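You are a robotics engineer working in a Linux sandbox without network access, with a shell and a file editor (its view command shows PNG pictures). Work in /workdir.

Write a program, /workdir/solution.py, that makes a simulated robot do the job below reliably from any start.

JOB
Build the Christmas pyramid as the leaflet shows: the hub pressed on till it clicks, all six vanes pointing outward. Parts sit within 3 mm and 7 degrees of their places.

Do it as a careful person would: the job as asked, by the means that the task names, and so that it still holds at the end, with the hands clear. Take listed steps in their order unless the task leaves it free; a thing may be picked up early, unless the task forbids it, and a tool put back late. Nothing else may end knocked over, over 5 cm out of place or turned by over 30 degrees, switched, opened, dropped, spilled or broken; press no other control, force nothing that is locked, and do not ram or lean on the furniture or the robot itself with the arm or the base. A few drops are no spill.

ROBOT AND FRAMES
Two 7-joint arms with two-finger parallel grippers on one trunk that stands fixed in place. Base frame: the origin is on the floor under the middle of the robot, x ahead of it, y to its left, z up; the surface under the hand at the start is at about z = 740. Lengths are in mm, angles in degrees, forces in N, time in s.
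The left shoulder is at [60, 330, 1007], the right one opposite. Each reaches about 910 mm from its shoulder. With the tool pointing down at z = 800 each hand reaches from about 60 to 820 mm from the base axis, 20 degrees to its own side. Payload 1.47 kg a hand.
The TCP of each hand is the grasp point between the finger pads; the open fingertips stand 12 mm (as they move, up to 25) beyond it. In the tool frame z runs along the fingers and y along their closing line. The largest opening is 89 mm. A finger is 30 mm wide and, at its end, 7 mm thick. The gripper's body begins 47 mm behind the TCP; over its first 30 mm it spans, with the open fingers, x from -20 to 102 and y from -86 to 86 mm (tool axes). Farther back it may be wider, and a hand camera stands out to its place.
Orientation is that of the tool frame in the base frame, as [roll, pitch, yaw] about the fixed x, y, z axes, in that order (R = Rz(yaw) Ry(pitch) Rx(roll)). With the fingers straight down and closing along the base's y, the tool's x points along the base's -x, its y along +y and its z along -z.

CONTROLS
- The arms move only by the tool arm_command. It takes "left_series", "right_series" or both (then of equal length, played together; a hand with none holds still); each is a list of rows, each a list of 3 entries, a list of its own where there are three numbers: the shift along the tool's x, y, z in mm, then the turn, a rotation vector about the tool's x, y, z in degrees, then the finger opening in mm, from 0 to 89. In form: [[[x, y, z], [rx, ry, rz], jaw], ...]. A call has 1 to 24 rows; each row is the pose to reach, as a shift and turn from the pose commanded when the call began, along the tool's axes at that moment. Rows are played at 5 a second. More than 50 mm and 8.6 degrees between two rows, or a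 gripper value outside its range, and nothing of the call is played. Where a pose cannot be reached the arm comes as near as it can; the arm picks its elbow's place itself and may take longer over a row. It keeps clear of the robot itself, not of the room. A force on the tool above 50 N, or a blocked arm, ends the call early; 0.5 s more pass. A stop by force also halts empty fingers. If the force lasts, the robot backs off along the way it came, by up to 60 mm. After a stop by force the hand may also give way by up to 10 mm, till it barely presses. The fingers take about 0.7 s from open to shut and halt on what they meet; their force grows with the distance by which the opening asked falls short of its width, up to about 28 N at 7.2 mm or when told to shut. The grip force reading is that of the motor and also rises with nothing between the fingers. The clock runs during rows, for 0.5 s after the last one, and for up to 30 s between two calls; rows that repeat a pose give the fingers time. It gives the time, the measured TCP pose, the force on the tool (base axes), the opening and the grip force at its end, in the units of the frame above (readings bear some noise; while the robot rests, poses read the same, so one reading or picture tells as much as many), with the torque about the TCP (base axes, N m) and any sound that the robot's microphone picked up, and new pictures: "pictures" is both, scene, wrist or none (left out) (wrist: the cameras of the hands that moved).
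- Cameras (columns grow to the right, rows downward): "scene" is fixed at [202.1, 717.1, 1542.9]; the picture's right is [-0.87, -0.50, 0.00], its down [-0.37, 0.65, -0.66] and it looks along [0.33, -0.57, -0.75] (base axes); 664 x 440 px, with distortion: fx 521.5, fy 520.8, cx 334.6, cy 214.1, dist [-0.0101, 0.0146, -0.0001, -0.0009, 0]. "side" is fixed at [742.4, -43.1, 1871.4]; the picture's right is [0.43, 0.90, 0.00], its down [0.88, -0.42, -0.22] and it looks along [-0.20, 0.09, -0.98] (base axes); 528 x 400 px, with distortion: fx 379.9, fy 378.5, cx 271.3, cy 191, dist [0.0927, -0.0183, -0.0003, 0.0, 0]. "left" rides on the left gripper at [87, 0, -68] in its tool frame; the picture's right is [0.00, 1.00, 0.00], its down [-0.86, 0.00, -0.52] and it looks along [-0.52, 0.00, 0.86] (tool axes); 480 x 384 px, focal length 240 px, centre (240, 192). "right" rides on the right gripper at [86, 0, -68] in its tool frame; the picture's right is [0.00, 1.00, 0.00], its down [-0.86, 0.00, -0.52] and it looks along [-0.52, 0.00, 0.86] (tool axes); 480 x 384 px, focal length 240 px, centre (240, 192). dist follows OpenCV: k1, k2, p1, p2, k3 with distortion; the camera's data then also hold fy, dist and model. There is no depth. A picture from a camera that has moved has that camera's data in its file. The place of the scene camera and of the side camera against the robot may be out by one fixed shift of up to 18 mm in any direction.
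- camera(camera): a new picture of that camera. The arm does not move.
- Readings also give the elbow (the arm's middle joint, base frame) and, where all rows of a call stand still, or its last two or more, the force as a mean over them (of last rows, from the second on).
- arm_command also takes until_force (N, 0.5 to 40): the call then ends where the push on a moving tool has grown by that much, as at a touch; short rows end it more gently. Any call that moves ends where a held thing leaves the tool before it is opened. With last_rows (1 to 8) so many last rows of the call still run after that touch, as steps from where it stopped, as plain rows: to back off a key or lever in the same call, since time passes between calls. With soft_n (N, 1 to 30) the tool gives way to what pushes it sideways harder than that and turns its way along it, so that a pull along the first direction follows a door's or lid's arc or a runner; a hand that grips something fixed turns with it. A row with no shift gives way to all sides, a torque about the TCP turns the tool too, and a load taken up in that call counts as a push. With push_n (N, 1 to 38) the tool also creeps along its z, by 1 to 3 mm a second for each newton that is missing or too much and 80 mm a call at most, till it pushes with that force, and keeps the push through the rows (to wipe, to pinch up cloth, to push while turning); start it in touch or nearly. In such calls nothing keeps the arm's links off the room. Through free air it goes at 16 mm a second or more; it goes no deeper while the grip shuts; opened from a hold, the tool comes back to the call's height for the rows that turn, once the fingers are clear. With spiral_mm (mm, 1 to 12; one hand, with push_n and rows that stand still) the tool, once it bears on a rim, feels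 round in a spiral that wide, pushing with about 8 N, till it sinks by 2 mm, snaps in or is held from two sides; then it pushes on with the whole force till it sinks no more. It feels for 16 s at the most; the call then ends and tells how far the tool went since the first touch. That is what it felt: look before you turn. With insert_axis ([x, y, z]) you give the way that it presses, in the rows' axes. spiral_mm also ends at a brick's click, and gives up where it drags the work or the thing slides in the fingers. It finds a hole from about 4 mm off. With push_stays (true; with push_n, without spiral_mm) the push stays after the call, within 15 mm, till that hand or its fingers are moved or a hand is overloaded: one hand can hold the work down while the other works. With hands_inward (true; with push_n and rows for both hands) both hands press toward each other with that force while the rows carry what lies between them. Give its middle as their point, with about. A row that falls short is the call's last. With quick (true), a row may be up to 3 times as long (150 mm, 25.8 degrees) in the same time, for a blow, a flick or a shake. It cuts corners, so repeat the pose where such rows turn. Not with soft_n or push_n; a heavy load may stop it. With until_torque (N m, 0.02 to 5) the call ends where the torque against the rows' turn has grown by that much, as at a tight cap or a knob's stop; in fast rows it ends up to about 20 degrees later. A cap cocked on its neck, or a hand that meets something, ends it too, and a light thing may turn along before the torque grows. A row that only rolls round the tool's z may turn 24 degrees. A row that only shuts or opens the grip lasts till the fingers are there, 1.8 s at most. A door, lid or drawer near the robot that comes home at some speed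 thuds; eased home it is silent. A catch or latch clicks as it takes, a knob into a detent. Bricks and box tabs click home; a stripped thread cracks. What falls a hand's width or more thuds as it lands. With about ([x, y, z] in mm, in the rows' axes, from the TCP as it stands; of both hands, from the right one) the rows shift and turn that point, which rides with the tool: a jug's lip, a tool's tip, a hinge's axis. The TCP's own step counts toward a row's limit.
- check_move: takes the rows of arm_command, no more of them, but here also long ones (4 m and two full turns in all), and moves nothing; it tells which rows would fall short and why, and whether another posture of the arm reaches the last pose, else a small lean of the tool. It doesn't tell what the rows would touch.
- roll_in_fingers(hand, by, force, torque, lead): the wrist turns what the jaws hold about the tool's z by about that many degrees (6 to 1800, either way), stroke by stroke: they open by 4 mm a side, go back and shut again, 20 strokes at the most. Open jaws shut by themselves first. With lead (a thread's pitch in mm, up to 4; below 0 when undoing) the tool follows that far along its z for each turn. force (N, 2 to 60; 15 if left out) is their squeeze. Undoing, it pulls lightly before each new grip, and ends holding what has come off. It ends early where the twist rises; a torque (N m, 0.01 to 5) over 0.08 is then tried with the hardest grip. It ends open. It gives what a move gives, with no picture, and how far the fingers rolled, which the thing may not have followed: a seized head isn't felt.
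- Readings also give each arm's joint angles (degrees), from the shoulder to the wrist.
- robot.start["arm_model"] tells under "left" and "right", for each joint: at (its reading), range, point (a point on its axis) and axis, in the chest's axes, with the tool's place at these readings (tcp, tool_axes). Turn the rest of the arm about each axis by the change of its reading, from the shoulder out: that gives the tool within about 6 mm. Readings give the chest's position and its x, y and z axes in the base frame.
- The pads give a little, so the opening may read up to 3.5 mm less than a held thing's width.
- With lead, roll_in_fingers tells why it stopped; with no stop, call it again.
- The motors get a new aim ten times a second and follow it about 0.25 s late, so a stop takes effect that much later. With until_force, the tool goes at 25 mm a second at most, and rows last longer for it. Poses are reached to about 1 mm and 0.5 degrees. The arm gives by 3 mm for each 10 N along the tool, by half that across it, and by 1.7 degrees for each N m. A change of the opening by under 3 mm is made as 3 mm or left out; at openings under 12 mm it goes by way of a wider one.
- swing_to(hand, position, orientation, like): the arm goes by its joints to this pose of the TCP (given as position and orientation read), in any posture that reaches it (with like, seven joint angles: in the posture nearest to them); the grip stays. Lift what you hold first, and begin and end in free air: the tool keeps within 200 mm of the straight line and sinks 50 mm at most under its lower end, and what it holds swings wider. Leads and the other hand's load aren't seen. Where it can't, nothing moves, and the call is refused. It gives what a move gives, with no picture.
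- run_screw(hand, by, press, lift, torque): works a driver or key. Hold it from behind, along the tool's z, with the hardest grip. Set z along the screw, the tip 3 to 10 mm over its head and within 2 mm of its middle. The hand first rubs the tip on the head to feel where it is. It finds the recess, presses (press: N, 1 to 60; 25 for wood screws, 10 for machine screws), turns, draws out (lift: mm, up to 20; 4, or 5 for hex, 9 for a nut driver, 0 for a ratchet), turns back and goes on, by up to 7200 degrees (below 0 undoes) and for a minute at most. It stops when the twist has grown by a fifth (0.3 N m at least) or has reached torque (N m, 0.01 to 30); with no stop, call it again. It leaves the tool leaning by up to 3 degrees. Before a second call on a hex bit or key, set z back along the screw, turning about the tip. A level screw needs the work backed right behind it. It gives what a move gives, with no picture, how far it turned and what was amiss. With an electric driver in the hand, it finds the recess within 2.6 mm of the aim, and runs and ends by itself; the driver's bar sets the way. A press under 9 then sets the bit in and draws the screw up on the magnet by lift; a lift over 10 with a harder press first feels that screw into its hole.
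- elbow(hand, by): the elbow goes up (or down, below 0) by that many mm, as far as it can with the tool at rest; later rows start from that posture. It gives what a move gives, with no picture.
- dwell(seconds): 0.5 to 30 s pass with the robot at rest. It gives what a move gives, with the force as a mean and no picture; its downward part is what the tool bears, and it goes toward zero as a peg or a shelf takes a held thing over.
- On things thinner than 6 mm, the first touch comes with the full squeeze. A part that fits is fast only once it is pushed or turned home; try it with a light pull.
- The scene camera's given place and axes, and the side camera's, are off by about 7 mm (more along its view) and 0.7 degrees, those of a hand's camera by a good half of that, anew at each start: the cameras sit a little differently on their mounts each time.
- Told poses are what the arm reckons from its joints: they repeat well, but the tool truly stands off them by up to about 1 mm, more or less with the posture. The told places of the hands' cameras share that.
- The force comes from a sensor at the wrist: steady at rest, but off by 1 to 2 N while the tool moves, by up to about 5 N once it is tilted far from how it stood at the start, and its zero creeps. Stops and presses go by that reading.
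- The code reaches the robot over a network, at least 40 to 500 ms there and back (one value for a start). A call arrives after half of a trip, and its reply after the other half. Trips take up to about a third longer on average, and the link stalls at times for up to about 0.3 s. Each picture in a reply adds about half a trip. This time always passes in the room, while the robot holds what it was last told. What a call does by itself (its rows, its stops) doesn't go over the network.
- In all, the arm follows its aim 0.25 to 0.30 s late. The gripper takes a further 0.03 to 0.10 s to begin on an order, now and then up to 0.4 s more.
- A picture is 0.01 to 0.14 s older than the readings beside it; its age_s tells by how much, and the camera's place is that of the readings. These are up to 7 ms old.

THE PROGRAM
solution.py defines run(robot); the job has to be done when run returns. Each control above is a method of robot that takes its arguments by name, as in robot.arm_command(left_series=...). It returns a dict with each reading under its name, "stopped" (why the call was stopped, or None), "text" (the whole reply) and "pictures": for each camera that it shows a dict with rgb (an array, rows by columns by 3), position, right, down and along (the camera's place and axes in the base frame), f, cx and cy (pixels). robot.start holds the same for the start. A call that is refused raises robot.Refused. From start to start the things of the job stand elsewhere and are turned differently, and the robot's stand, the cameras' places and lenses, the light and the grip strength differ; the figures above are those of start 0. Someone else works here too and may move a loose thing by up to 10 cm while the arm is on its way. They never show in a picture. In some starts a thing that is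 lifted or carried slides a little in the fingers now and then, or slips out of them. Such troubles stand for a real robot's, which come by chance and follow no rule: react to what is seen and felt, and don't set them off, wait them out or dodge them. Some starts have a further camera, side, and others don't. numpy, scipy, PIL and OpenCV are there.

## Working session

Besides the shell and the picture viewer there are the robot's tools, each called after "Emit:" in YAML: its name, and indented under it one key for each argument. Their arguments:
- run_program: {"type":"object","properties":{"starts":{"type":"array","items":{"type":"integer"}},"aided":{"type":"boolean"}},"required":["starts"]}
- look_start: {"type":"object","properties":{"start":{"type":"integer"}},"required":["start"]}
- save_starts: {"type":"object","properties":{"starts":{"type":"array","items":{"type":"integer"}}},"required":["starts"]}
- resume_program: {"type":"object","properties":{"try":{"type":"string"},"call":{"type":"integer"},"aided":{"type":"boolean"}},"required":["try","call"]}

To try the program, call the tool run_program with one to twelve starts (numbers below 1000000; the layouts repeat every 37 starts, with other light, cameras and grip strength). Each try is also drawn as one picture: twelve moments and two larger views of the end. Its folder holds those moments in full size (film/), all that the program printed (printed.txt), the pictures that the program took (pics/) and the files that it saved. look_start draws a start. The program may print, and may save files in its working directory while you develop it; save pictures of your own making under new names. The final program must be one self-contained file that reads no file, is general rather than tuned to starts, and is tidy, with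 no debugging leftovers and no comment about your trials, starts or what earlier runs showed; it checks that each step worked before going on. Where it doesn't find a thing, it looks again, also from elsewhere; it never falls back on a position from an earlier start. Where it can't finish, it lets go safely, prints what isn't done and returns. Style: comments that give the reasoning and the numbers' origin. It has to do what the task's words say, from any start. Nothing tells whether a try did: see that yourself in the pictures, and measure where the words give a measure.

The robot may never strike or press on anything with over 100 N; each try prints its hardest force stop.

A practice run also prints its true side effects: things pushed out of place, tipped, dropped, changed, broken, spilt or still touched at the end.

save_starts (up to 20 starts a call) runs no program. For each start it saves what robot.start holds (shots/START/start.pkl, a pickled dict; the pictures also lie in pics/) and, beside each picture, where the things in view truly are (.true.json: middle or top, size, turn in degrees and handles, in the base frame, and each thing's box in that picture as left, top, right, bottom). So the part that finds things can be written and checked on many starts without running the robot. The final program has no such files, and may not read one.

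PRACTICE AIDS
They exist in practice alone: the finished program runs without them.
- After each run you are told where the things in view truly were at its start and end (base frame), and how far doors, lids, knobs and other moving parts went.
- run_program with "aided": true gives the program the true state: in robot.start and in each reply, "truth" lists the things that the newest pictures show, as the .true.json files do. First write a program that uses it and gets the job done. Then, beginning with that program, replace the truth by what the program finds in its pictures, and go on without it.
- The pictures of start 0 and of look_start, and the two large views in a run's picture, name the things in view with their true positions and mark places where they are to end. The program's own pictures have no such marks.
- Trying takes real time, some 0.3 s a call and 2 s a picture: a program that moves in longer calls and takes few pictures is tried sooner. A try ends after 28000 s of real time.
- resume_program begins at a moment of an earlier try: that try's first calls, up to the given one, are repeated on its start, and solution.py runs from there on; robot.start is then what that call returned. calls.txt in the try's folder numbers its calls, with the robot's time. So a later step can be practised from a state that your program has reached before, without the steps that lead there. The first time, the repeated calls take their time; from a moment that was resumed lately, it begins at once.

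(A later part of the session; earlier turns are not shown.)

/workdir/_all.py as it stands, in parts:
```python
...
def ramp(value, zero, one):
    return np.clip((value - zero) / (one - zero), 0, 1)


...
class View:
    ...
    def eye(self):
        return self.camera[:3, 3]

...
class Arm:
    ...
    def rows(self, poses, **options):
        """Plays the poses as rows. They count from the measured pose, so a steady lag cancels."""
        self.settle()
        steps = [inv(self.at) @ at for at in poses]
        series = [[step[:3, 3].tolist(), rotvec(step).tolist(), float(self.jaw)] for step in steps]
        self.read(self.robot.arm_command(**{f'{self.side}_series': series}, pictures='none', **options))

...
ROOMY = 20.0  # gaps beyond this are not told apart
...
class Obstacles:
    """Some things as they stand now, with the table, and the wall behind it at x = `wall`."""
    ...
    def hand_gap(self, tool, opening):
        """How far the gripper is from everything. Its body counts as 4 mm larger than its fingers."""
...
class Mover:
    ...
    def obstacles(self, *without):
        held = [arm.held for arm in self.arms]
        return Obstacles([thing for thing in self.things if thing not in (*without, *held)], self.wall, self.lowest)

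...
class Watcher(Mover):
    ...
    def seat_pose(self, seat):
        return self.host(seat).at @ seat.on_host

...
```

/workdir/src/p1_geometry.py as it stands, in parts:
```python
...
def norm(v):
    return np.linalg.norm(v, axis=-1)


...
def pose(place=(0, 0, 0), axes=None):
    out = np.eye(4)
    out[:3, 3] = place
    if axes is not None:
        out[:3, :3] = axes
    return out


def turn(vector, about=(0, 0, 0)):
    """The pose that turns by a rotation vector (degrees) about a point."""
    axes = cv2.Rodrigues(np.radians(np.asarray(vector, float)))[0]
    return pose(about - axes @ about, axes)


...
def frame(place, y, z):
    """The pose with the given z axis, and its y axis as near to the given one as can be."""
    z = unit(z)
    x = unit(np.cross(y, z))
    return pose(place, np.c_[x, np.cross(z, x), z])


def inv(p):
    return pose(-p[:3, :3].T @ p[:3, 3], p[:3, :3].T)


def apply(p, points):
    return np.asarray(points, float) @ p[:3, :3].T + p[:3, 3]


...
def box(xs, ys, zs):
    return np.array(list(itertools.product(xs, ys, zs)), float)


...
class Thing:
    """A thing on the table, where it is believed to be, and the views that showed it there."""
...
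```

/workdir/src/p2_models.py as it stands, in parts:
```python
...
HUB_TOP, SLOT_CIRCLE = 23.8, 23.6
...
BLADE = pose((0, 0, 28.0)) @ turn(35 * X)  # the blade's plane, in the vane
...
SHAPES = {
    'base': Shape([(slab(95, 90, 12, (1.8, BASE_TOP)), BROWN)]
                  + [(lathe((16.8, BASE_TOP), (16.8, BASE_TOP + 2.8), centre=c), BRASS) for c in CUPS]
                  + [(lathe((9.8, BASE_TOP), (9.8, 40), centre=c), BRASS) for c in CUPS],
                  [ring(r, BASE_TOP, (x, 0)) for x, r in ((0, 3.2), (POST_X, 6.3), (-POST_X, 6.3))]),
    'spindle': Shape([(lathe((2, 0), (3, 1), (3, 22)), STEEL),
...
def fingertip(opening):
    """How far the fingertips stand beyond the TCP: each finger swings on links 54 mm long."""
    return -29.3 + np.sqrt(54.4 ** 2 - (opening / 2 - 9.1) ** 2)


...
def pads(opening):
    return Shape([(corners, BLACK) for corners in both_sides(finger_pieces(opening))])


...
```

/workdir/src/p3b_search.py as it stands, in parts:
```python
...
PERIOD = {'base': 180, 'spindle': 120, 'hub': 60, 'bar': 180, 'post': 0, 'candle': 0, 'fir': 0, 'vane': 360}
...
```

Emit:
run_program:
  starts: [50,51,52,53,54,55,56,57,58,59,60,62]

```text
start 50: the program ran to its end; ended at 49 s after 33 calls; force stops 0; side effects: none; picture: runs/007_start50/film.png
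truly, at the start (base frame, mm): pyramid base middle [565.0, -132.0, 760.0], turned -87.0 degrees; platter spindle middle [528.0, 302.0, 833.0], turned -100.0 degrees; little fir middle [466.0, 33.0, 770.0], turned -52.0 degrees; little fir middle [336.0, 67.0, 770.0], turned -13.0 degrees; little fir middle [569.0, 21.0, 770.0], turned -137.0 degrees; turned post middle [523.0, 160.0, 822.0], turned -90.0 degrees; turned post middle [523.0, 100.0, 822.0], turned -90.0 degrees; red bridge bar middle [391.0, -65.0, 748.0], turned -87.0 degrees; red candle middle [413.0, 220.0, 781.0], turned -90.0 degrees; red candle middle [413.0, 160.0, 781.0], turned -90.0 degrees; red candle middle [413.0, 100.0, 781.0], turned -90.0 degrees; red candle middle [468.0, 220.0, 781.0], turned -90.0 degrees; wooden vane middle [450.0, -378.0, 749.0], turned -87.0 degrees; wooden vane middle [699.0, -334.0, 750.0], turned 84.0 degrees; wooden vane middle [551.0, -518.0, 760.0], turned 72.0 degrees; wooden vane middle [593.0, -295.0, 760.0], turned -121.0 degrees
truly, at the end (base frame, mm): pyramid base middle [565.0, -132.0, 760.0], turned -87.0 degrees; platter spindle middle [528.0, 302.0, 833.0], turned -100.0 degrees; little fir middle [466.0, 33.0, 770.0], turned -52.0 degrees; little fir middle [336.0, 67.0, 770.0], turned -13.0 degrees; little fir middle [569.0, 21.0, 770.0], turned -137.0 degrees; turned post middle [523.0, 160.0, 822.0], turned -90.0 degrees; turned post middle [523.0, 100.0, 822.0], turned -90.0 degrees; red bridge bar middle [391.0, -65.0, 748.0], turned -87.0 degrees; red candle middle [413.0, 220.0, 781.0], turned -90.0 degrees; red candle middle [413.0, 160.0, 781.0], turned -90.0 degrees; red candle middle [413.0, 100.0, 781.0], turned -90.0 degrees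; red candle middle [468.0, 220.0, 781.0], turned -90.0 degrees; wooden vane middle [450.0, -378.0, 749.0], turned -87.0 degrees; wooden vane middle [699.0, -334.0, 750.0], turned 84.0 degrees; wooden vane middle [551.0, -518.0, 760.0], turned 72.0 degrees; wooden vane middle [593.0, -295.0, 760.0], turned -121.0 degrees
{} 14

start 51: the program ran to its end; ended at 45 s after 33 calls; force stops 0; side effects: none; picture: runs/007_start51/film.png
truly, at the start (base frame, mm): pyramid base middle [531.0, 39.0, 760.0], turned -89.0 degrees; platter spindle middle [623.0, 230.0, 833.0], turned 176.0 degrees; little fir middle [696.0, 36.0, 770.0], turned -138.0 degrees; little fir middle [522.0, 193.0, 770.0], turned -124.0 degrees; little fir middle [735.0, 217.0, 770.0], turned 36.0 degrees; turned post middle [539.0, 326.0, 822.0], turned -90.0 degrees; turned post middle [539.0, 266.0, 822.0], turned -90.0 degrees; red bridge bar middle [328.0, 98.0, 748.0], turned 95.0 degrees; red candle middle [429.0, 386.0, 781.0], turned -90.0 degrees; red candle middle [429.0, 326.0, 781.0], turned -90.0 degrees; red candle middle [429.0, 266.0, 781.0], turned -90.0 degrees; red candle middle [484.0, 386.0, 781.0], turned -90.0 degrees; wooden vane middle [690.0, -294.0, 750.0], turned 61.0 degrees; wooden vane middle [384.0, 71.0, 749.0], turned 76.0 degrees; wooden vane middle [678.0, -114.0, 760.0], turned 151.0 degrees; wooden vane middle [389.0, -245.0, 749.0], turned 165.0 degrees
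truly, at the end (base frame, mm): pyramid base middle [531.0, 39.0, 760.0], turned -89.0 degrees; platter spindle middle [623.0, 230.0, 833.0], turned 176.0 degrees; little fir middle [696.0, 36.0, 770.0], turned -138.0 degrees; little fir middle [522.0, 193.0, 770.0], turned -124.0 degrees; little fir middle [735.0, 217.0, 770.0], turned 36.0 degrees; turned post middle [539.0, 326.0, 822.0], turned -90.0 degrees; turned post middle [539.0, 266.0, 822.0], turned -90.0 degrees; red bridge bar middle [328.0, 98.0, 748.0], turned 95.0 degrees; red candle middle [429.0, 386.0, 781.0], turned -90.0 degrees; red candle middle [429.0, 326.0, 781.0], turned -90.0 degrees; red candle middle [429.0, 266.0, 781.0], turned -90.0 degrees; red candle middle [484.0, 386.0, 781.0], turned -90.0 degrees; wooden vane middle [690.0, -294.0, 750.0], turned 61.0 degrees; wooden vane middle [384.0, 71.0, 749.0], turned 76.0 degrees; wooden vane middle [678.0, -114.0, 760.0], turned 151.0 degrees; wooden vane middle [389.0, -245.0, 749.0], turned 165.0 degrees
{} 14

start 52: the program ran to its end; ended at 46 s after 33 calls; force stops 0; side effects: none; picture: runs/007_start52/film.png
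truly, at the start (base frame, mm): pyramid base middle [673.0, 74.0, 760.0], turned -91.0 degrees; platter spindle middle [749.0, 376.0, 833.0], turned -150.0 degrees; little fir middle [439.0, 146.0, 770.0], turned 100.0 degrees; little fir middle [768.0, 206.0, 770.0], turned 121.0 degrees; little fir middle [552.0, 179.0, 770.0], turned 80.0 degrees; turned post middle [604.0, 331.0, 822.0], turned -91.0 degrees; turned post middle [602.0, 271.0, 822.0], turned -91.0 degrees; red bridge bar middle [492.0, 14.0, 748.0], turned -46.0 degrees; red candle middle [495.0, 393.0, 781.0], turned -91.0 degrees; red candle middle [494.0, 333.0, 781.0], turned -91.0 degrees; red candle middle [492.0, 273.0, 781.0], turned -91.0 degrees; red candle middle [550.0, 392.0, 781.0], turned -91.0 degrees; wooden vane middle [612.0, -116.0, 760.0], turned -117.0 degrees; wooden vane middle [475.0, -273.0, 749.0], turned -70.0 degrees; wooden vane middle [800.0, -100.0, 749.0], turned -84.0 degrees; wooden vane middle [878.0, -292.0, 749.0], turned -162.0 degrees
truly, at the end (base frame, mm): pyramid base middle [673.0, 74.0, 760.0], turned -91.0 degrees; platter spindle middle [749.0, 376.0, 833.0], turned -150.0 degrees; little fir middle [439.0, 146.0, 770.0], turned 100.0 degrees; little fir middle [768.0, 206.0, 770.0], turned 121.0 degrees; little fir middle [552.0, 179.0, 770.0], turned 80.0 degrees; turned post middle [604.0, 331.0, 822.0], turned -91.0 degrees; turned post middle [602.0, 271.0, 822.0], turned -91.0 degrees; red bridge bar middle [492.0, 14.0, 748.0], turned -46.0 degrees; red candle middle [495.0, 393.0, 781.0], turned -91.0 degrees; red candle middle [494.0, 333.0, 781.0], turned -91.0 degrees; red candle middle [492.0, 273.0, 781.0], turned -91.0 degrees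; red candle middle [550.0, 392.0, 781.0], turned -91.0 degrees; wooden vane middle [612.0, -116.0, 760.0], turned -117.0 degrees; wooden vane middle [475.0, -273.0, 749.0], turned -70.0 degrees; wooden vane middle [800.0, -100.0, 749.0], turned -84.0 degrees; wooden vane middle [878.0, -292.0, 749.0], turned -162.0 degrees
{} 14

start 53: the program ran to its end; ended at 51 s after 33 calls; force stops 0; side effects: none; picture: runs/007_start53/film.png
truly, at the start (base frame, mm): pyramid base middle [648.0, -58.0, 760.0], turned -86.0 degrees; platter spindle middle [670.0, 369.0, 833.0], turned 133.0 degrees; little fir middle [520.0, 54.0, 751.0], turned -177.0 degrees; little fir middle [553.0, 394.0, 770.0], turned 114.0 degrees; little fir middle [688.0, 79.0, 770.0], turned -86.0 degrees; turned post middle [619.0, 199.0, 822.0], turned -89.0 degrees; turned post middle [621.0, 139.0, 822.0], turned -89.0 degrees; red bridge bar middle [461.0, -3.0, 748.0], turned -83.0 degrees; red candle middle [508.0, 257.0, 781.0], turned -89.0 degrees; red candle middle [509.0, 197.0, 781.0], turned -89.0 degrees; red candle middle [511.0, 137.0, 781.0], turned -89.0 degrees; red candle middle [563.0, 258.0, 781.0], turned -89.0 degrees; wooden vane middle [635.0, -216.0, 749.0], turned -37.0 degrees; wooden vane middle [485.0, -367.0, 749.0], turned 162.0 degrees; wooden vane middle [810.0, 39.0, 749.0], turned 89.0 degrees; wooden vane middle [581.0, -504.0, 759.0], turned 110.0 degrees
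truly, at the end (base frame, mm): pyramid base middle [648.0, -58.0, 760.0], turned -86.0 degrees; platter spindle middle [670.0, 369.0, 833.0], turned 133.0 degrees; little fir middle [520.0, 54.0, 751.0], turned -177.0 degrees; little fir middle [553.0, 394.0, 770.0], turned 114.0 degrees; little fir middle [688.0, 79.0, 770.0], turned -86.0 degrees; turned post middle [619.0, 199.0, 822.0], turned -89.0 degrees; turned post middle [621.0, 139.0, 822.0], turned -89.0 degrees; red bridge bar middle [461.0, -3.0, 748.0], turned -83.0 degrees; red candle middle [508.0, 257.0, 781.0], turned -89.0 degrees; red candle middle [509.0, 197.0, 781.0], turned -89.0 degrees; red candle middle [511.0, 137.0, 781.0], turned -89.0 degrees; red candle middle [563.0, 258.0, 781.0], turned -89.0 degrees; wooden vane middle [635.0, -216.0, 749.0], turned -37.0 degrees; wooden vane middle [485.0, -367.0, 749.0], turned 162.0 degrees; wooden vane middle [810.0, 39.0, 749.0], turned 89.0 degrees; wooden vane middle [581.0, -504.0, 759.0], turned 110.0 degrees
{} 16

start 54: the program ran to its end; ended at 56 s after 33 calls; force stops 0; side effects: none; picture: runs/007_start54/film.png
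truly, at the start (base frame, mm): pyramid base middle [639.0, -103.0, 760.0], turned -92.0 degrees; platter spindle middle [774.0, 213.0, 833.0], turned 117.0 degrees; little fir middle [642.0, 364.0, 770.0], turned 114.0 degrees; little fir middle [702.0, 336.0, 770.0], turned 15.0 degrees; little fir middle [785.0, 63.0, 770.0], turned 15.0 degrees; turned post middle [619.0, 166.0, 822.0], turned -91.0 degrees; turned post middle [617.0, 106.0, 822.0], turned -91.0 degrees; red bridge bar middle [442.0, -69.0, 748.0], turned -109.0 degrees; red candle middle [510.0, 228.0, 781.0], turned -91.0 degrees; red candle middle [509.0, 168.0, 781.0], turned -91.0 degrees; red candle middle [507.0, 108.0, 781.0], turned -91.0 degrees; red candle middle [565.0, 227.0, 781.0], turned -91.0 degrees; wooden vane middle [625.0, -353.0, 768.0], turned -86.0 degrees; wooden vane middle [690.0, -349.0, 768.0], turned -86.0 degrees; wooden vane middle [815.0, -453.0, 749.0], turned -107.0 degrees; wooden vane middle [557.0, -488.0, 749.0], turned -94.0 degrees
truly, at the end (base frame, mm): pyramid base middle [639.0, -103.0, 760.0], turned -92.0 degrees; platter spindle middle [774.0, 213.0, 833.0], turned 117.0 degrees; little fir middle [642.0, 364.0, 770.0], turned 114.0 degrees; little fir middle [702.0, 336.0, 770.0], turned 15.0 degrees; little fir middle [785.0, 63.0, 770.0], turned 15.0 degrees; turned post middle [619.0, 166.0, 822.0], turned -91.0 degrees; turned post middle [617.0, 106.0, 822.0], turned -91.0 degrees; red bridge bar middle [442.0, -69.0, 748.0], turned -109.0 degrees; red candle middle [510.0, 228.0, 781.0], turned -91.0 degrees; red candle middle [509.0, 168.0, 781.0], turned -91.0 degrees; red candle middle [507.0, 108.0, 781.0], turned -91.0 degrees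; red candle middle [565.0, 227.0, 781.0], turned -91.0 degrees; wooden vane middle [625.0, -353.0, 768.0], turned -86.0 degrees; wooden vane middle [690.0, -349.0, 768.0], turned -86.0 degrees; wooden vane middle [815.0, -453.0, 749.0], turned -107.0 degrees; wooden vane middle [557.0, -488.0, 749.0], turned -94.0 degrees
{} 16

start 55: the program ran to its end; ended at 40 s after 33 calls; force stops 0; side effects: none; picture: runs/007_start55/film.png
truly, at the start (base frame, mm): pyramid base middle [678.0, 76.0, 760.0], turned 109.0 degrees; platter spindle middle [772.0, 274.0, 833.0], turned -171.0 degrees; little fir middle [577.0, 452.0, 770.0], turned 102.0 degrees; little fir middle [445.0, 431.0, 770.0], turned -35.0 degrees; little fir middle [443.0, 175.0, 770.0], turned 146.0 degrees; turned post middle [623.0, 310.0, 822.0], turned -90.0 degrees; turned post middle [623.0, 250.0, 822.0], turned -90.0 degrees; red bridge bar middle [493.0, 2.0, 748.0], turned -69.0 degrees; red candle middle [513.0, 370.0, 781.0], turned -90.0 degrees; red candle middle [513.0, 310.0, 781.0], turned -90.0 degrees; red candle middle [513.0, 250.0, 781.0], turned -90.0 degrees; red candle middle [568.0, 370.0, 781.0], turned -90.0 degrees; wooden vane middle [612.0, -74.0, 749.0], turned -7.0 degrees; wooden vane middle [885.0, -247.0, 749.0], turned -44.0 degrees; wooden vane middle [783.0, -123.0, 749.0], turned -109.0 degrees; wooden vane middle [525.0, -291.0, 750.0], turned -83.0 degrees
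truly, at the end (base frame, mm): pyramid base middle [678.0, 76.0, 760.0], turned 109.0 degrees; platter spindle middle [772.0, 274.0, 833.0], turned -171.0 degrees; little fir middle [577.0, 452.0, 770.0], turned 102.0 degrees; little fir middle [445.0, 431.0, 770.0], turned -35.0 degrees; little fir middle [443.0, 175.0, 770.0], turned 146.0 degrees; turned post middle [623.0, 310.0, 822.0], turned -90.0 degrees; turned post middle [623.0, 250.0, 822.0], turned -90.0 degrees; red bridge bar middle [493.0, 2.0, 748.0], turned -69.0 degrees; red candle middle [513.0, 370.0, 781.0], turned -90.0 degrees; red candle middle [513.0, 310.0, 781.0], turned -90.0 degrees; red candle middle [513.0, 250.0, 781.0], turned -90.0 degrees; red candle middle [568.0, 370.0, 781.0], turned -90.0 degrees; wooden vane middle [612.0, -74.0, 749.0], turned -7.0 degrees; wooden vane middle [885.0, -247.0, 749.0], turned -44.0 degrees; wooden vane middle [783.0, -123.0, 749.0], turned -109.0 degrees; wooden vane middle [525.0, -291.0, 750.0], turned -83.0 degrees
{} 14

start 56: the program ran to its end; ended at 44 s after 34 calls; force stops 0; side effects: none; picture: runs/007_start56/film.png
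truly, at the start (base frame, mm): pyramid base middle [669.0, -7.0, 760.0], turned -2.0 degrees; platter spindle middle [669.0, 228.0, 838.0], turned -87.0 degrees; little fir middle [514.0, 41.0, 770.0], turned 25.0 degrees; little fir middle [546.0, 355.0, 770.0], turned 58.0 degrees; little fir middle [767.0, 153.0, 770.0], turned -153.0 degrees; turned post middle [582.0, 223.0, 822.0], turned -87.0 degrees; turned post middle [585.0, 163.0, 822.0], turned -87.0 degrees; red bridge bar middle [474.0, -96.0, 748.0], turned 109.0 degrees; red candle middle [469.0, 277.0, 781.0], turned -87.0 degrees; red candle middle [472.0, 217.0, 781.0], turned -87.0 degrees; red candle middle [475.0, 157.0, 781.0], turned -87.0 degrees; red candle middle [524.0, 280.0, 781.0], turned -87.0 degrees; wooden vane middle [603.0, -257.0, 768.0], turned -90.0 degrees; wooden vane middle [775.0, -410.0, 760.0], turned 157.0 degrees; wooden vane middle [727.0, -166.0, 760.0], turned -100.0 degrees; wooden vane middle [529.0, -340.0, 749.0], turned -72.0 degrees
truly, at the end (base frame, mm): pyramid base middle [669.0, -7.0, 760.0], turned -2.0 degrees; platter spindle middle [669.0, 228.0, 838.0], turned -87.0 degrees; little fir middle [514.0, 41.0, 770.0], turned 25.0 degrees; little fir middle [546.0, 355.0, 770.0], turned 58.0 degrees; little fir middle [767.0, 153.0, 770.0], turned -153.0 degrees; turned post middle [582.0, 223.0, 822.0], turned -87.0 degrees; turned post middle [585.0, 163.0, 822.0], turned -87.0 degrees; red bridge bar middle [474.0, -96.0, 748.0], turned 109.0 degrees; red candle middle [469.0, 277.0, 781.0], turned -87.0 degrees; red candle middle [472.0, 217.0, 781.0], turned -87.0 degrees; red candle middle [475.0, 157.0, 781.0], turned -87.0 degrees;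 red candle middle [524.0, 280.0, 781.0], turned -87.0 degrees; wooden vane middle [603.0, -257.0, 768.0], turned -90.0 degrees; wooden vane middle [775.0, -410.0, 760.0], turned 157.0 degrees; wooden vane middle [727.0, -166.0, 760.0], turned -100.0 degrees; wooden vane middle [529.0, -340.0, 749.0], turned -72.0 degrees
{} 16

start 57: the program ran to its end; ended at 58 s after 33 calls; force stops 0; side effects: none; picture: runs/007_start57/film.png
truly, at the start (base frame, mm): pyramid base middle [469.0, 47.0, 760.0], turned -90.0 degrees; platter spindle middle [559.0, 324.0, 838.0], turned -88.0 degrees; little fir middle [660.0, 275.0, 770.0], turned 62.0 degrees; little fir middle [580.0, 184.0, 770.0], turned -79.0 degrees; little fir middle [358.0, 473.0, 770.0], turned 38.0 degrees; turned post middle [472.0, 321.0, 822.0], turned -88.0 degrees; turned post middle [475.0, 261.0, 822.0], turned -88.0 degrees; red bridge bar middle [298.0, 74.0, 748.0], turned -69.0 degrees; red candle middle [360.0, 376.0, 781.0], turned -88.0 degrees; red candle middle [362.0, 316.0, 781.0], turned -88.0 degrees; red candle middle [365.0, 256.0, 781.0], turned -88.0 degrees; red candle middle [415.0, 379.0, 781.0], turned -88.0 degrees; wooden vane middle [662.0, -262.0, 749.0], turned 10.0 degrees; wooden vane middle [630.0, -118.0, 749.0], turned -68.0 degrees; wooden vane middle [468.0, -132.0, 760.0], turned -85.0 degrees; wooden vane middle [371.0, -334.0, 749.0], turned -62.0 degrees
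truly, at the end (base frame, mm): pyramid base middle [469.0, 47.0, 760.0], turned -90.0 degrees; platter spindle middle [559.0, 324.0, 838.0], turned -88.0 degrees; little fir middle [660.0, 275.0, 770.0], turned 62.0 degrees; little fir middle [580.0, 184.0, 770.0], turned -79.0 degrees; little fir middle [358.0, 473.0, 770.0], turned 38.0 degrees; turned post middle [472.0, 321.0, 822.0], turned -88.0 degrees; turned post middle [475.0, 261.0, 822.0], turned -88.0 degrees; red bridge bar middle [298.0, 74.0, 748.0], turned -69.0 degrees; red candle middle [360.0, 376.0, 781.0], turned -88.0 degrees; red candle middle [362.0, 316.0, 781.0], turned -88.0 degrees; red candle middle [365.0, 256.0, 781.0], turned -88.0 degrees; red candle middle [415.0, 379.0, 781.0], turned -88.0 degrees; wooden vane middle [662.0, -262.0, 749.0], turned 10.0 degrees; wooden vane middle [630.0, -118.0, 749.0], turned -68.0 degrees; wooden vane middle [468.0, -132.0, 760.0], turned -85.0 degrees; wooden vane middle [371.0, -334.0, 749.0], turned -62.0 degrees
{} 13

start 58: the program ran to its end; ended at 55 s after 33 calls; force stops 0; side effects: none; picture: runs/007_start58/film.png
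truly, at the start (base frame, mm): pyramid base middle [588.0, 0.0, 760.0], turned -90.0 degrees; platter spindle middle [714.0, 176.0, 833.0], turned -80.0 degrees; little fir middle [493.0, 421.0, 770.0], turned 15.0 degrees; little fir middle [572.0, 402.0, 770.0], turned -90.0 degrees; little fir middle [383.0, 318.0, 770.0], turned 121.0 degrees; turned post middle [573.0, 265.0, 822.0], turned -86.0 degrees; turned post middle [577.0, 205.0, 822.0], turned -86.0 degrees; red bridge bar middle [428.0, 62.0, 748.0], turned 65.0 degrees; red candle middle [460.0, 318.0, 781.0], turned -86.0 degrees; red candle middle [464.0, 258.0, 781.0], turned -86.0 degrees; red candle middle [467.0, 198.0, 781.0], turned -86.0 degrees; red candle middle [515.0, 321.0, 781.0], turned -86.0 degrees; wooden vane middle [423.0, -75.0, 749.0], turned 26.0 degrees; wooden vane middle [399.0, -297.0, 749.0], turned -71.0 degrees; wooden vane middle [786.0, -216.0, 749.0], turned -104.0 degrees; wooden vane middle [595.0, -407.0, 760.0], turned 38.0 degrees
truly, at the end (base frame, mm): pyramid base middle [588.0, 0.0, 760.0], turned -90.0 degrees; platter spindle middle [714.0, 176.0, 833.0], turned -80.0 degrees; little fir middle [493.0, 421.0, 770.0], turned 15.0 degrees; little fir middle [572.0, 402.0, 770.0], turned -90.0 degrees; little fir middle [383.0, 318.0, 770.0], turned 121.0 degrees; turned post middle [573.0, 265.0, 822.0], turned -86.0 degrees; turned post middle [577.0, 205.0, 822.0], turned -86.0 degrees; red bridge bar middle [428.0, 62.0, 748.0], turned 65.0 degrees; red candle middle [460.0, 318.0, 781.0], turned -86.0 degrees; red candle middle [464.0, 258.0, 781.0], turned -86.0 degrees; red candle middle [467.0, 198.0, 781.0], turned -86.0 degrees; red candle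 middle [515.0, 321.0, 781.0], turned -86.0 degrees; wooden vane middle [423.0, -75.0, 749.0], turned 26.0 degrees; wooden vane middle [399.0, -297.0, 749.0], turned -71.0 degrees; wooden vane middle [786.0, -216.0, 749.0], turned -104.0 degrees; wooden vane middle [595.0, -407.0, 760.0], turned 38.0 degrees
{} 16

start 59: the program ran to its end; ended at 53 s after 33 calls; force stops 0; side effects: none; picture: runs/007_start59/film.png
truly, at the start (base frame, mm): pyramid base middle [491.0, -101.0, 760.0], turned 140.0 degrees; platter spindle middle [546.0, 166.0, 838.0], turned -92.0 degrees; little fir middle [271.0, 209.0, 770.0], turned 22.0 degrees; little fir middle [224.0, -66.0, 770.0], turned -60.0 degrees; little fir middle [394.0, 351.0, 770.0], turned 9.0 degrees; turned post middle [459.0, 169.0, 822.0], turned -92.0 degrees; turned post middle [457.0, 109.0, 822.0], turned -92.0 degrees; red bridge bar middle [311.0, -47.0, 748.0], turned -100.0 degrees; red candle middle [351.0, 232.0, 781.0], turned -92.0 degrees; red candle middle [349.0, 172.0, 781.0], turned -92.0 degrees; red candle middle [347.0, 112.0, 781.0], turned -92.0 degrees; red candle middle [406.0, 230.0, 781.0], turned -92.0 degrees; wooden vane middle [703.0, -366.0, 749.0], turned -29.0 degrees; wooden vane middle [266.0, -384.0, 749.0], turned -51.0 degrees; wooden vane middle [533.0, -307.0, 768.0], turned -90.0 degrees; wooden vane middle [403.0, -437.0, 768.0], turned -90.0 degrees
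truly, at the end (base frame, mm): pyramid base middle [491.0, -101.0, 760.0], turned 140.0 degrees; platter spindle middle [546.0, 166.0, 838.0], turned -92.0 degrees; little fir middle [271.0, 209.0, 770.0], turned 22.0 degrees; little fir middle [224.0, -66.0, 770.0], turned -60.0 degrees; little fir middle [394.0, 351.0, 770.0], turned 9.0 degrees; turned post middle [459.0, 169.0, 822.0], turned -92.0 degrees; turned post middle [457.0, 109.0, 822.0], turned -92.0 degrees; red bridge bar middle [311.0, -47.0, 748.0], turned -100.0 degrees; red candle middle [351.0, 232.0, 781.0], turned -92.0 degrees; red candle middle [349.0, 172.0, 781.0], turned -92.0 degrees; red candle middle [347.0, 112.0, 781.0], turned -92.0 degrees; red candle middle [406.0, 230.0, 781.0], turned -92.0 degrees; wooden vane middle [703.0, -366.0, 749.0], turned -29.0 degrees; wooden vane middle [266.0, -384.0, 749.0], turned -51.0 degrees; wooden vane middle [533.0, -307.0, 768.0], turned -90.0 degrees; wooden vane middle [403.0, -437.0, 768.0], turned -90.0 degrees
{} 13

start 60: the program ran to its end; ended at 52 s after 33 calls; force stops 0; side effects: none; picture: runs/007_start60/film.png
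truly, at the start (base frame, mm): pyramid base middle [650.0, -80.0, 760.0], turned 73.0 degrees; platter spindle middle [571.0, 362.0, 833.0], turned 148.0 degrees; little fir middle [392.0, 120.0, 770.0], turned 125.0 degrees; little fir middle [430.0, 326.0, 770.0], turned -98.0 degrees; little fir middle [681.0, 292.0, 751.0], turned 175.0 degrees; turned post middle [573.0, 160.0, 822.0], turned -90.0 degrees; turned post middle [573.0, 100.0, 822.0], turned -90.0 degrees; red bridge bar middle [416.0, -42.0, 748.0], turned 106.0 degrees; red candle middle [463.0, 220.0, 781.0], turned -90.0 degrees; red candle middle [463.0, 160.0, 781.0], turned -90.0 degrees; red candle middle [463.0, 100.0, 781.0], turned -90.0 degrees; red candle middle [518.0, 220.0, 781.0], turned -90.0 degrees; wooden vane middle [683.0, -228.0, 749.0], turned -6.0 degrees; wooden vane middle [460.0, -370.0, 749.0], turned -141.0 degrees; wooden vane middle [628.0, -505.0, 760.0], turned 118.0 degrees; wooden vane middle [802.0, -517.0, 749.0], turned -71.0 degrees
truly, at the end (base frame, mm): pyramid base middle [650.0, -80.0, 760.0], turned 73.0 degrees; platter spindle middle [571.0, 362.0, 833.0], turned 148.0 degrees; little fir middle [392.0, 120.0, 770.0], turned 125.0 degrees; little fir middle [430.0, 326.0, 770.0], turned -98.0 degrees; little fir middle [681.0, 292.0, 751.0], turned 175.0 degrees; turned post middle [573.0, 160.0, 822.0], turned -90.0 degrees; turned post middle [573.0, 100.0, 822.0], turned -90.0 degrees; red bridge bar middle [416.0, -42.0, 748.0], turned 106.0 degrees; red candle middle [463.0, 220.0, 781.0], turned -90.0 degrees; red candle middle [463.0, 160.0, 781.0], turned -90.0 degrees; red candle middle [463.0, 100.0, 781.0], turned -90.0 degrees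; red candle middle [518.0, 220.0, 781.0], turned -90.0 degrees; wooden vane middle [683.0, -228.0, 749.0], turned -6.0 degrees; wooden vane middle [460.0, -370.0, 749.0], turned -141.0 degrees; wooden vane middle [628.0, -505.0, 760.0], turned 118.0 degrees; wooden vane middle [802.0, -517.0, 749.0], turned -71.0 degrees
{} 13

start 62: the program ran to its end; ended at 45 s after 33 calls; force stops 0; side effects: none; picture: runs/007_start62/film.png
truly, at the start (base frame, mm): pyramid base middle [451.0, -70.0, 760.0], turned 13.0 degrees; platter spindle middle [679.0, 168.0, 825.0], turned -115.0 degrees; little fir middle [263.0, 114.0, 770.0], turned 11.0 degrees; little fir middle [629.0, -52.0, 770.0], turned 123.0 degrees; little fir middle [288.0, 207.0, 751.0], turned -88.0 degrees; turned post middle [480.0, 150.0, 822.0], turned -90.0 degrees; turned post middle [481.0, 90.0, 822.0], turned -90.0 degrees; red bridge bar middle [286.0, -88.0, 748.0], turned 96.0 degrees; red candle middle [370.0, 209.0, 781.0], turned -90.0 degrees; red candle middle [370.0, 149.0, 781.0], turned -90.0 degrees; red candle middle [371.0, 89.0, 781.0], turned -90.0 degrees; red candle middle [425.0, 210.0, 781.0], turned -90.0 degrees; wooden vane middle [406.0, -239.0, 749.0], turned 146.0 degrees; wooden vane middle [643.0, -552.0, 761.0], turned 119.0 degrees; wooden vane middle [342.0, -325.0, 749.0], turned 1.0 degrees; wooden vane middle [351.0, -437.0, 749.0], turned -5.0 degrees
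truly, at the end (base frame, mm): pyramid base middle [451.0, -70.0, 760.0], turned 13.0 degrees; platter spindle middle [772.0, 178.0, 825.0], turned -115.0 degrees; little fir middle [263.0, 114.0, 770.0], turned 11.0 degrees; little fir middle [629.0, -52.0, 770.0], turned 123.0 degrees; little fir middle [288.0, 207.0, 751.0], turned -88.0 degrees; turned post middle [480.0, 150.0, 822.0], turned -90.0 degrees; turned post middle [481.0, 90.0, 822.0], turned -90.0 degrees; red bridge bar middle [286.0, -88.0, 748.0], turned 96.0 degrees; red candle middle [370.0, 209.0, 781.0], turned -90.0 degrees; red candle middle [370.0, 149.0, 781.0], turned -90.0 degrees; red candle middle [371.0, 89.0, 781.0], turned -90.0 degrees; red candle middle [425.0, 210.0, 781.0], turned -90.0 degrees; wooden vane middle [406.0, -239.0, 749.0], turned 146.0 degrees; wooden vane middle [643.0, -552.0, 761.0], turned 119.0 degrees; wooden vane middle [342.0, -325.0, 749.0], turned 1.0 degrees; wooden vane middle [351.0, -437.0, 749.0], turned -5.0 degrees
{'spindle': 1} 16
```

```bash
cd /workdir; export OMP_NUM_THREADS=1 OPENBLAS_NUM_THREADS=1
(python t4.py 007 0 12 > /tmp/a.txt 2>&1 &) ; (python t4.py 006 0 12 > /tmp/b.txt 2>&1 &)
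cat > src/p7_plan.py <<'E'

# ---------------------------------------------------------------------------------------------
# Choosing a grasp that works at both ends
# ---------------------------------------------------------------------------------------------

BACK = 50.0  # the open fingers start this far from a grasp, and end this far from a seat
HOVER = 8.0  # height of a part's foot over the mouth of its hole while both are measured
LEAST_GAP = 1.3  # between a finger and anything that it is not to touch


class Grip:
    """A way to pinch a part: across its `width` along `closing`, with the pads over `patch`.

    The patch's points lie in the middle plane. Pads that cover `enough` of them hold firmly.
    """

    def __init__(self, kind, closing, width, patch, enough, cost=0.0):
        self.kind, self.closing, self.width = kind, closing, width
        self.patch, self.enough, self.cost = patch, enough, cost
        self.round = kind not in ('bar', 'vane')
        self.opening = width + 12


def along_axis(low, high):
    return np.outer(np.arange(low + 0.5, high), Z)


def lattice(*spans, step=1.0):
    return box(*(np.arange(low + step / 2, high, step) if high > low else (low,) for low, high in spans))


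def blade_patch():
    points = lattice((5, 76), (-15, 15), (0, 0), step=3.0)
    return apply(BLADE, points[np.abs(points[:, 1]) < 5.3 + points[:, 0] * 0.165])


GRIPS = [Grip('spindle', Y, 15.8, along_axis(90, 117), 22),
         Grip('fir', Y, 20.6, along_axis(26, 34), 8),
         Grip('fir', Y, 22.8, along_axis(10, 18), 8, cost=0.5),
         Grip('post', Y, 21.0, along_axis(124, 140), 16),
         Grip('post', Y, 17.0, along_axis(44, 112), 25, cost=0.3),
         Grip('bar', Y, 28.0, lattice((-20, 20), (0, 0), (0, 16), step=2.0), 85),
         Grip('candle', Y, 13.8, along_axis(24, 62), 20),
         Grip('hub', Y, 63.8, along_axis(0, HUB_TOP), 14),
         Grip('vane', Y, 5.8, lattice((-4.4, 4.4), (0, 0), (13, 48)), 70),
         Grip('vane', X, 8.8, lattice((0, 0), (-2.9, 2.9), (13, 48)), 55),
         Grip('vane', BLADE[:3, 2], 2.4, blade_patch(), 28, cost=0.3)]


def off_finger(points, x, tip, half_x, length, rounding):
    """Distances of points from a finger's face (below 0 on it), for finger places (x, tip) in rows."""
    dx = np.abs(points[:, 0] - x[:, None]) - half_x + rounding
    dz = np.abs(points[:, 2] - tip[:, None] + length / 2) - length / 2 + rounding
    return np.hypot(np.maximum(dx, 0), np.maximum(dz, 0)) + np.minimum(np.maximum(dx, dz), 0) - rounding


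@lru_cache(maxsize=None)
def pad_places(grip, lean):
    """Tool poses in the part's frame that pinch it from one direction, and their costs, the best first."""
    down = np.cross(grip.closing, np.cross(grip.closing, Z))
    tool = frame(grip.patch.mean(0), grip.closing, apply(turn(lean * grip.closing), down))
    patch, skin = apply(inv(tool), grip.patch), apply(inv(tool), SHAPES[grip.kind].skin)
    (x0, _, z0), (x1, _, z1) = patch.min(0), patch.max(0)
    x, tip = lattice((x0 - 12, x1 + 12), (z0 + 3, z1 + 20), step=1.5 if len(patch) > 150 and x1 + z1 < 40 else 2.0).T
    # Round things squirt out of the pads' edge, so they count only from some way in.
    inside = -off_finger(patch, x, tip - 1.4, 14.6, 37, 2.4)
    covered = ramp(inside, 2, 6) if grip.round else ramp(inside, -0.5, 1.5)
    hold = np.minimum(covered.sum(1) / grip.enough, 1)
    x, tip, covered, hold = (values[hold > 0.35] for values in (x, tip, covered, hold))
    wider = skin[(np.abs(skin[:, 1]) > grip.width / 2 + 0.4) & (np.abs(skin[:, 1]) < grip.opening / 2 + 8)]
    clear = off_finger(wider, x, tip, 16.2, 60, 4.5).min(1, initial=ROOMY)
    centre = covered @ patch / covered.sum(1, keepdims=True)
    # A push on the part's foot twists it out of the pads the more, the farther they are off its axis.
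    lever = norm(apply(tool, centre)[:, :2])
    cost = (grip.cost + 4 * (1 - hold) ** 2 + 1.2 * ramp(clear, 4.5, LEAST_GAP) + 0.015 * lever
            + 0.015 * np.hypot(centre[:, 0] - x, tip - centre[:, 2] - 11))
    order = [k for k in np.argsort(cost) if clear[k] > LEAST_GAP]
    tools = np.tile(tool, (len(order), 1, 1))
    tools[:, :3, 3] = apply(tool, np.c_[x, 0 * x, tip - fingertip(grip.width)][order])
    return tools, cost[order]


@lru_cache(maxsize=None)
def finger_corners(opening):
    corners = pads(opening).points
    return corners[ConvexHull(corners).vertices]


def spins(step):
    return np.array([turn(yaw * Z) for yaw in range(0, 360, step)] if step else [np.eye(4)])


class End:
    """One end of a carry: the part's pose there, and the tool's poses and postures on its way in and out."""

    def __init__(self, at, tool, cost, joints):
        self.at, self.tool, self.cost, self.joints = at, tool, cost, joints
        self.way_out = -tool[:3, 2]  # of the open fingers
        self.postures = None


class Plan:
    def __init__(self, cost, arm, part, grip, lean, flip, pick, seat, place):
        self.cost, self.arm, self.part, self.seat = cost, arm, part, seat
        self.grip, self.lean, self.flip, self.pick, self.place = grip, lean, flip, pick, place


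class Planner(Watcher):
    """Searches parts, grasps, arms and seats for the carry that is firmest and has most room."""

    def rise(self, part):
        """How far a part is lifted before it is swung: out of its hole, and over what lies about."""
        return 45.0 if part.kind != 'post' else 55.0

    def pick_poses(self, part, grip):
        """The part's pose, and for a round one its turns about its axis, starting from a level y."""
        if not grip.round:
            return part.at[None]
        level = np.cross(part.at[:3, 2], Z)
        level = level if part.tilt > 3 else np.cross(part.at[:3, 2], part.middle * (1, 1, 0))
        return frame(part.at[:3, 3], level, part.at[:3, 2]) @ spins(15)

    def place_poses(self, part, seat, picked):
        """The part's poses in a seat, for the frame in which it was `picked`."""
        if not PERIOD[part.kind]:
            return self.seat_pose(seat) @ spins(15)
        return self.seat_pose(seat) @ spins(PERIOD[part.kind]) @ inv(part.at) @ picked

    def clear_end(self, arm, end, grip, obstacles, rise, part):
        """Checks an end: the open hand's way along its fingers, and the closed hand's way straight up.

        Adds the cost of tight gaps and awkward postures to the end's, or makes that infinite.
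        """
        def gap(way, opening, distances):
            return min(obstacles.hand_gap(pose(way * d) @ end.tool, opening) + 0 * d for d in distances)

        own = Obstacles([Thing(part.kind, end.at)], np.inf, -np.inf)
        least = min(obstacles.hand_gap(end.tool, grip.opening), own.hand_gap(end.tool, grip.opening) + 3 * 0)
        return least
E
sleep 200; cat /tmp/a.txt /tmp/b.txt
```

```text
007_start50 10s {} base 0.6 | spindle 1.4 | fir 1.9 2.4 1.9 | post 1.0 0.9 | bar 1.9 | candle 1.3 1.1 1.0 0.7 | vane 1.7 1.5 1.1 1.7 | hub tilt [0] [0.8  0.7  0.17 0.07]
007_start51 10s {} base 0.2 | spindle 1.3 | fir 1.4 2.0 2.0 | post 0.9 0.8 | bar 1.2 | candle 1.0 0.7 0.4 0.2 | vane 1.1 1.2 1.9 1.6 | hub tilt [0] [0.75 0.69 0.25 0.04]
007_start52 10s {} base 0.8 | spindle 3.1 | fir 1.6 2.8 2.1 | post 2.8 2.7 | bar 1.8 | candle 3.5 3.4 2.5 2.9 | vane 1.7 1.9 1.8 1.5 | hub tilt [0] [0.79 0.75 0.11 0.05]
007_start53 14s {} base 0.6 | spindle 1.2 | fir 1.3 2.1 1.7 | post 1.0 1.7 | bar 0.6 | candle 0.9 1.0 1.2 1.1 | vane 1.6 1.1 1.1 0.8 | hub tilt [0] [0.78 0.7  0.19 0.08]
007_start54 12s {} base 1.5 | spindle 1.6 | fir 0.6 1.3 0.5 | post 1.1 0.5 | bar 1.7 | candle 1.5 1.2 1.0 1.7 | vane 2.6 1.7 2.4 4.1 | hub tilt [0] [0.79 0.76 0.24 0.06]
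007_start55 11s {} base 0.6 | spindle 1.5 | fir 0.7 2.0 0.9 | post 1.4 0.9 | bar 1.4 | candle 1.9 2.1 1.8 1.8 | vane 1.1 2.3 2.7 2.1 | hub tilt [0] [0.83 0.77 0.22 0.07]
007_start56 11s {} base 0.5 | spindle 0.9 | fir 0.6 1.2 0.8 | post 1.3 1.1 | bar 1.1 | candle 1.2 1.8 1.6 0.9 | vane 1.1 1.6 0.8 1.5 | hub tilt [0] [0.84 0.81 0.16 0.06]
007_start57 10s {} base 0.8 | spindle 1.7 | fir 1.6 1.2 0.8 | post 0.8 1.2 | bar 1.0 | candle 0.7 1.5 0.9 0.5 | vane 1.1 1.3 2.2 3.1 | hub tilt [1] [0.75 0.75 0.09 0.06]
007_start58 14s {} base 1.2 | spindle 2.4 | fir 1.6 1.9 1.0 | post 2.0 1.7 | bar 0.8 | candle 1.6 1.3 2.9 2.2 | vane 2.1 2.0 1.5 2.5 | hub tilt [0] [0.83 0.81 0.18 0.09]
007_start59 11s {} base 0.4 | spindle 2.1 | fir 0.8 1.4 2.0 | post 1.5 1.2 | bar 1.5 | candle 0.8 0.8 1.0 1.0 | vane 1.3 1.1 1.2 1.3 | hub tilt [1] [0.73 0.72 0.09 0.04]
007_start60 10s {} base 1.1 | spindle 1.1 | fir 2.1 2.1 2.1 | post 1.2 1.1 | bar 2.2 | candle 1.3 1.3 1.6 1.4 | vane 2.2 1.5 2.1 1.0 | hub tilt [0] [0.75 0.74 0.2  0.04]
007_start62 11s {'spindle': 1} base 0.7 | spindle | fir 1.8 1.4 2.0 | post 2.2 2.0 | bar 1.0 | candle 2.9 1.8 1.3 3.6 | vane 1.8 1.7 1.6 2.6 | hub tilt [0] [0.81 0.69 0.17 0.1 ]
006_start37 10s {} base 0.7 | spindle 2.3 | fir 2.1 0.9 1.1 | post 1.3 1.9 | bar 0.4 | candle 2.2 1.5 1.7 2.0 | vane 1.8 1.7 1.3 2.0 | hub tilt [0] [0.78 0.71 0.24 0.03]
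006_start38 12s {} base 1.9 | spindle 1.4 | fir 0.5 1.2 1.4 | post 0.9 0.7 | bar 1.1 | candle 3.2 2.3 2.1 2.3 | vane 1.2 2.1 2.0 4.1 | hub tilt [0] [0.85 0.82 0.81 0.07]
006_start39 8s {} base 1.8 | spindle 1.2 | fir 2.1 2.3 2.6 | post 1.6 1.8 | bar 2.2 | candle 2.7 2.9 1.3 0.8 | vane 2.6 2.2 2.7 2.9 | hub tilt [0] [0.78 0.69 0.12 0.05]
006_start40 10s {} base 0.9 | spindle 1.5 | fir 1.3 1.1 1.1 | post 1.6 1.1 | bar 1.2 | candle 1.4 2.0 2.2 2.0 | vane 0.8 1.6 1.5 0.7 | hub tilt [0] [0.89 0.86 0.4  0.03]
006_start41 11s {} base 0.5 | spindle 1.1 | fir 1.1 0.9 1.9 | post 1.4 1.0 | bar 0.7 | candle 2.2 1.2 1.0 2.0 | vane 0.9 0.9 1.2 0.6 | hub tilt [0] [0.85 0.74 0.65 0.04]
006_start42 10s {'fir': 1} base 1.1 | spindle 1.6 | fir 1.8 183.2 1.3 | post 1.4 1.6 | bar 0.4 | candle 1.5 1.2 1.2 1.3 | vane 1.9 2.0 2.8 1.4 | hub tilt [0] [0.82 0.82 0.57 0.05]
006_start43 9s {} base 1.7 | spindle 1.3 | fir 2.2 1.6 1.6 | post 1.2 1.1 | bar 1.7 | candle 2.1 1.6 1.9 1.8 | vane 1.8 2.2 2.0 2.3 | hub tilt [0] [0.79 0.64 0.57 0.08]
006_start44 11s {} base 0.2 | spindle 1.2 | fir 1.3 0.6 1.1 | post 0.9 1.0 | bar 0.5 | candle 2.6 2.4 2.3 1.9 | vane 2.3 0.6 1.7 2.4 | hub tilt [0] [0.91 0.75 0.29 0.11]
006_start45 9s {} base 0.5 | spindle 1.1 | fir 0.5 0.6 1.2 | post 1.3 0.7 | bar 0.6 | candle 1.7 2.0 2.4 1.6 | vane 0.6 1.0 2.3 1.5 | hub tilt [0] [0.9  0.86 0.4  0.03]
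006_start47 10s {} base 0.4 | spindle 2.5 | fir 1.4 1.6 1.0 | post 2.0 1.2 | bar 0.9 | candle 2.0 2.4 2.4 2.3 | vane 1.3 0.7 0.9 1.3 | hub tilt [0] [0.83 0.76 0.06 0.05]
006_start48 9s {} base 0.4 | spindle 0.4 | fir 1.1 1.1 1.1 | post 0.1 0.9 | bar 0.9 | candle 0.6 0.3 1.3 1.5 | vane 1.4 0.6 2.3 0.6 | hub tilt [0] [0.69 0.66 0.06 0.04]
006_start49 12s {'post': 1} base 0.5 | spindle 1.8 | fir 1.5 1.7 1.2 | post 1.9 61.1 | bar 1.6 | candle 1.4 1.6 1.5 0.9 | vane 1.5 0.8 0.8 5.8 | hub tilt [0] [0.77 0.49 0.42 0.03]
```

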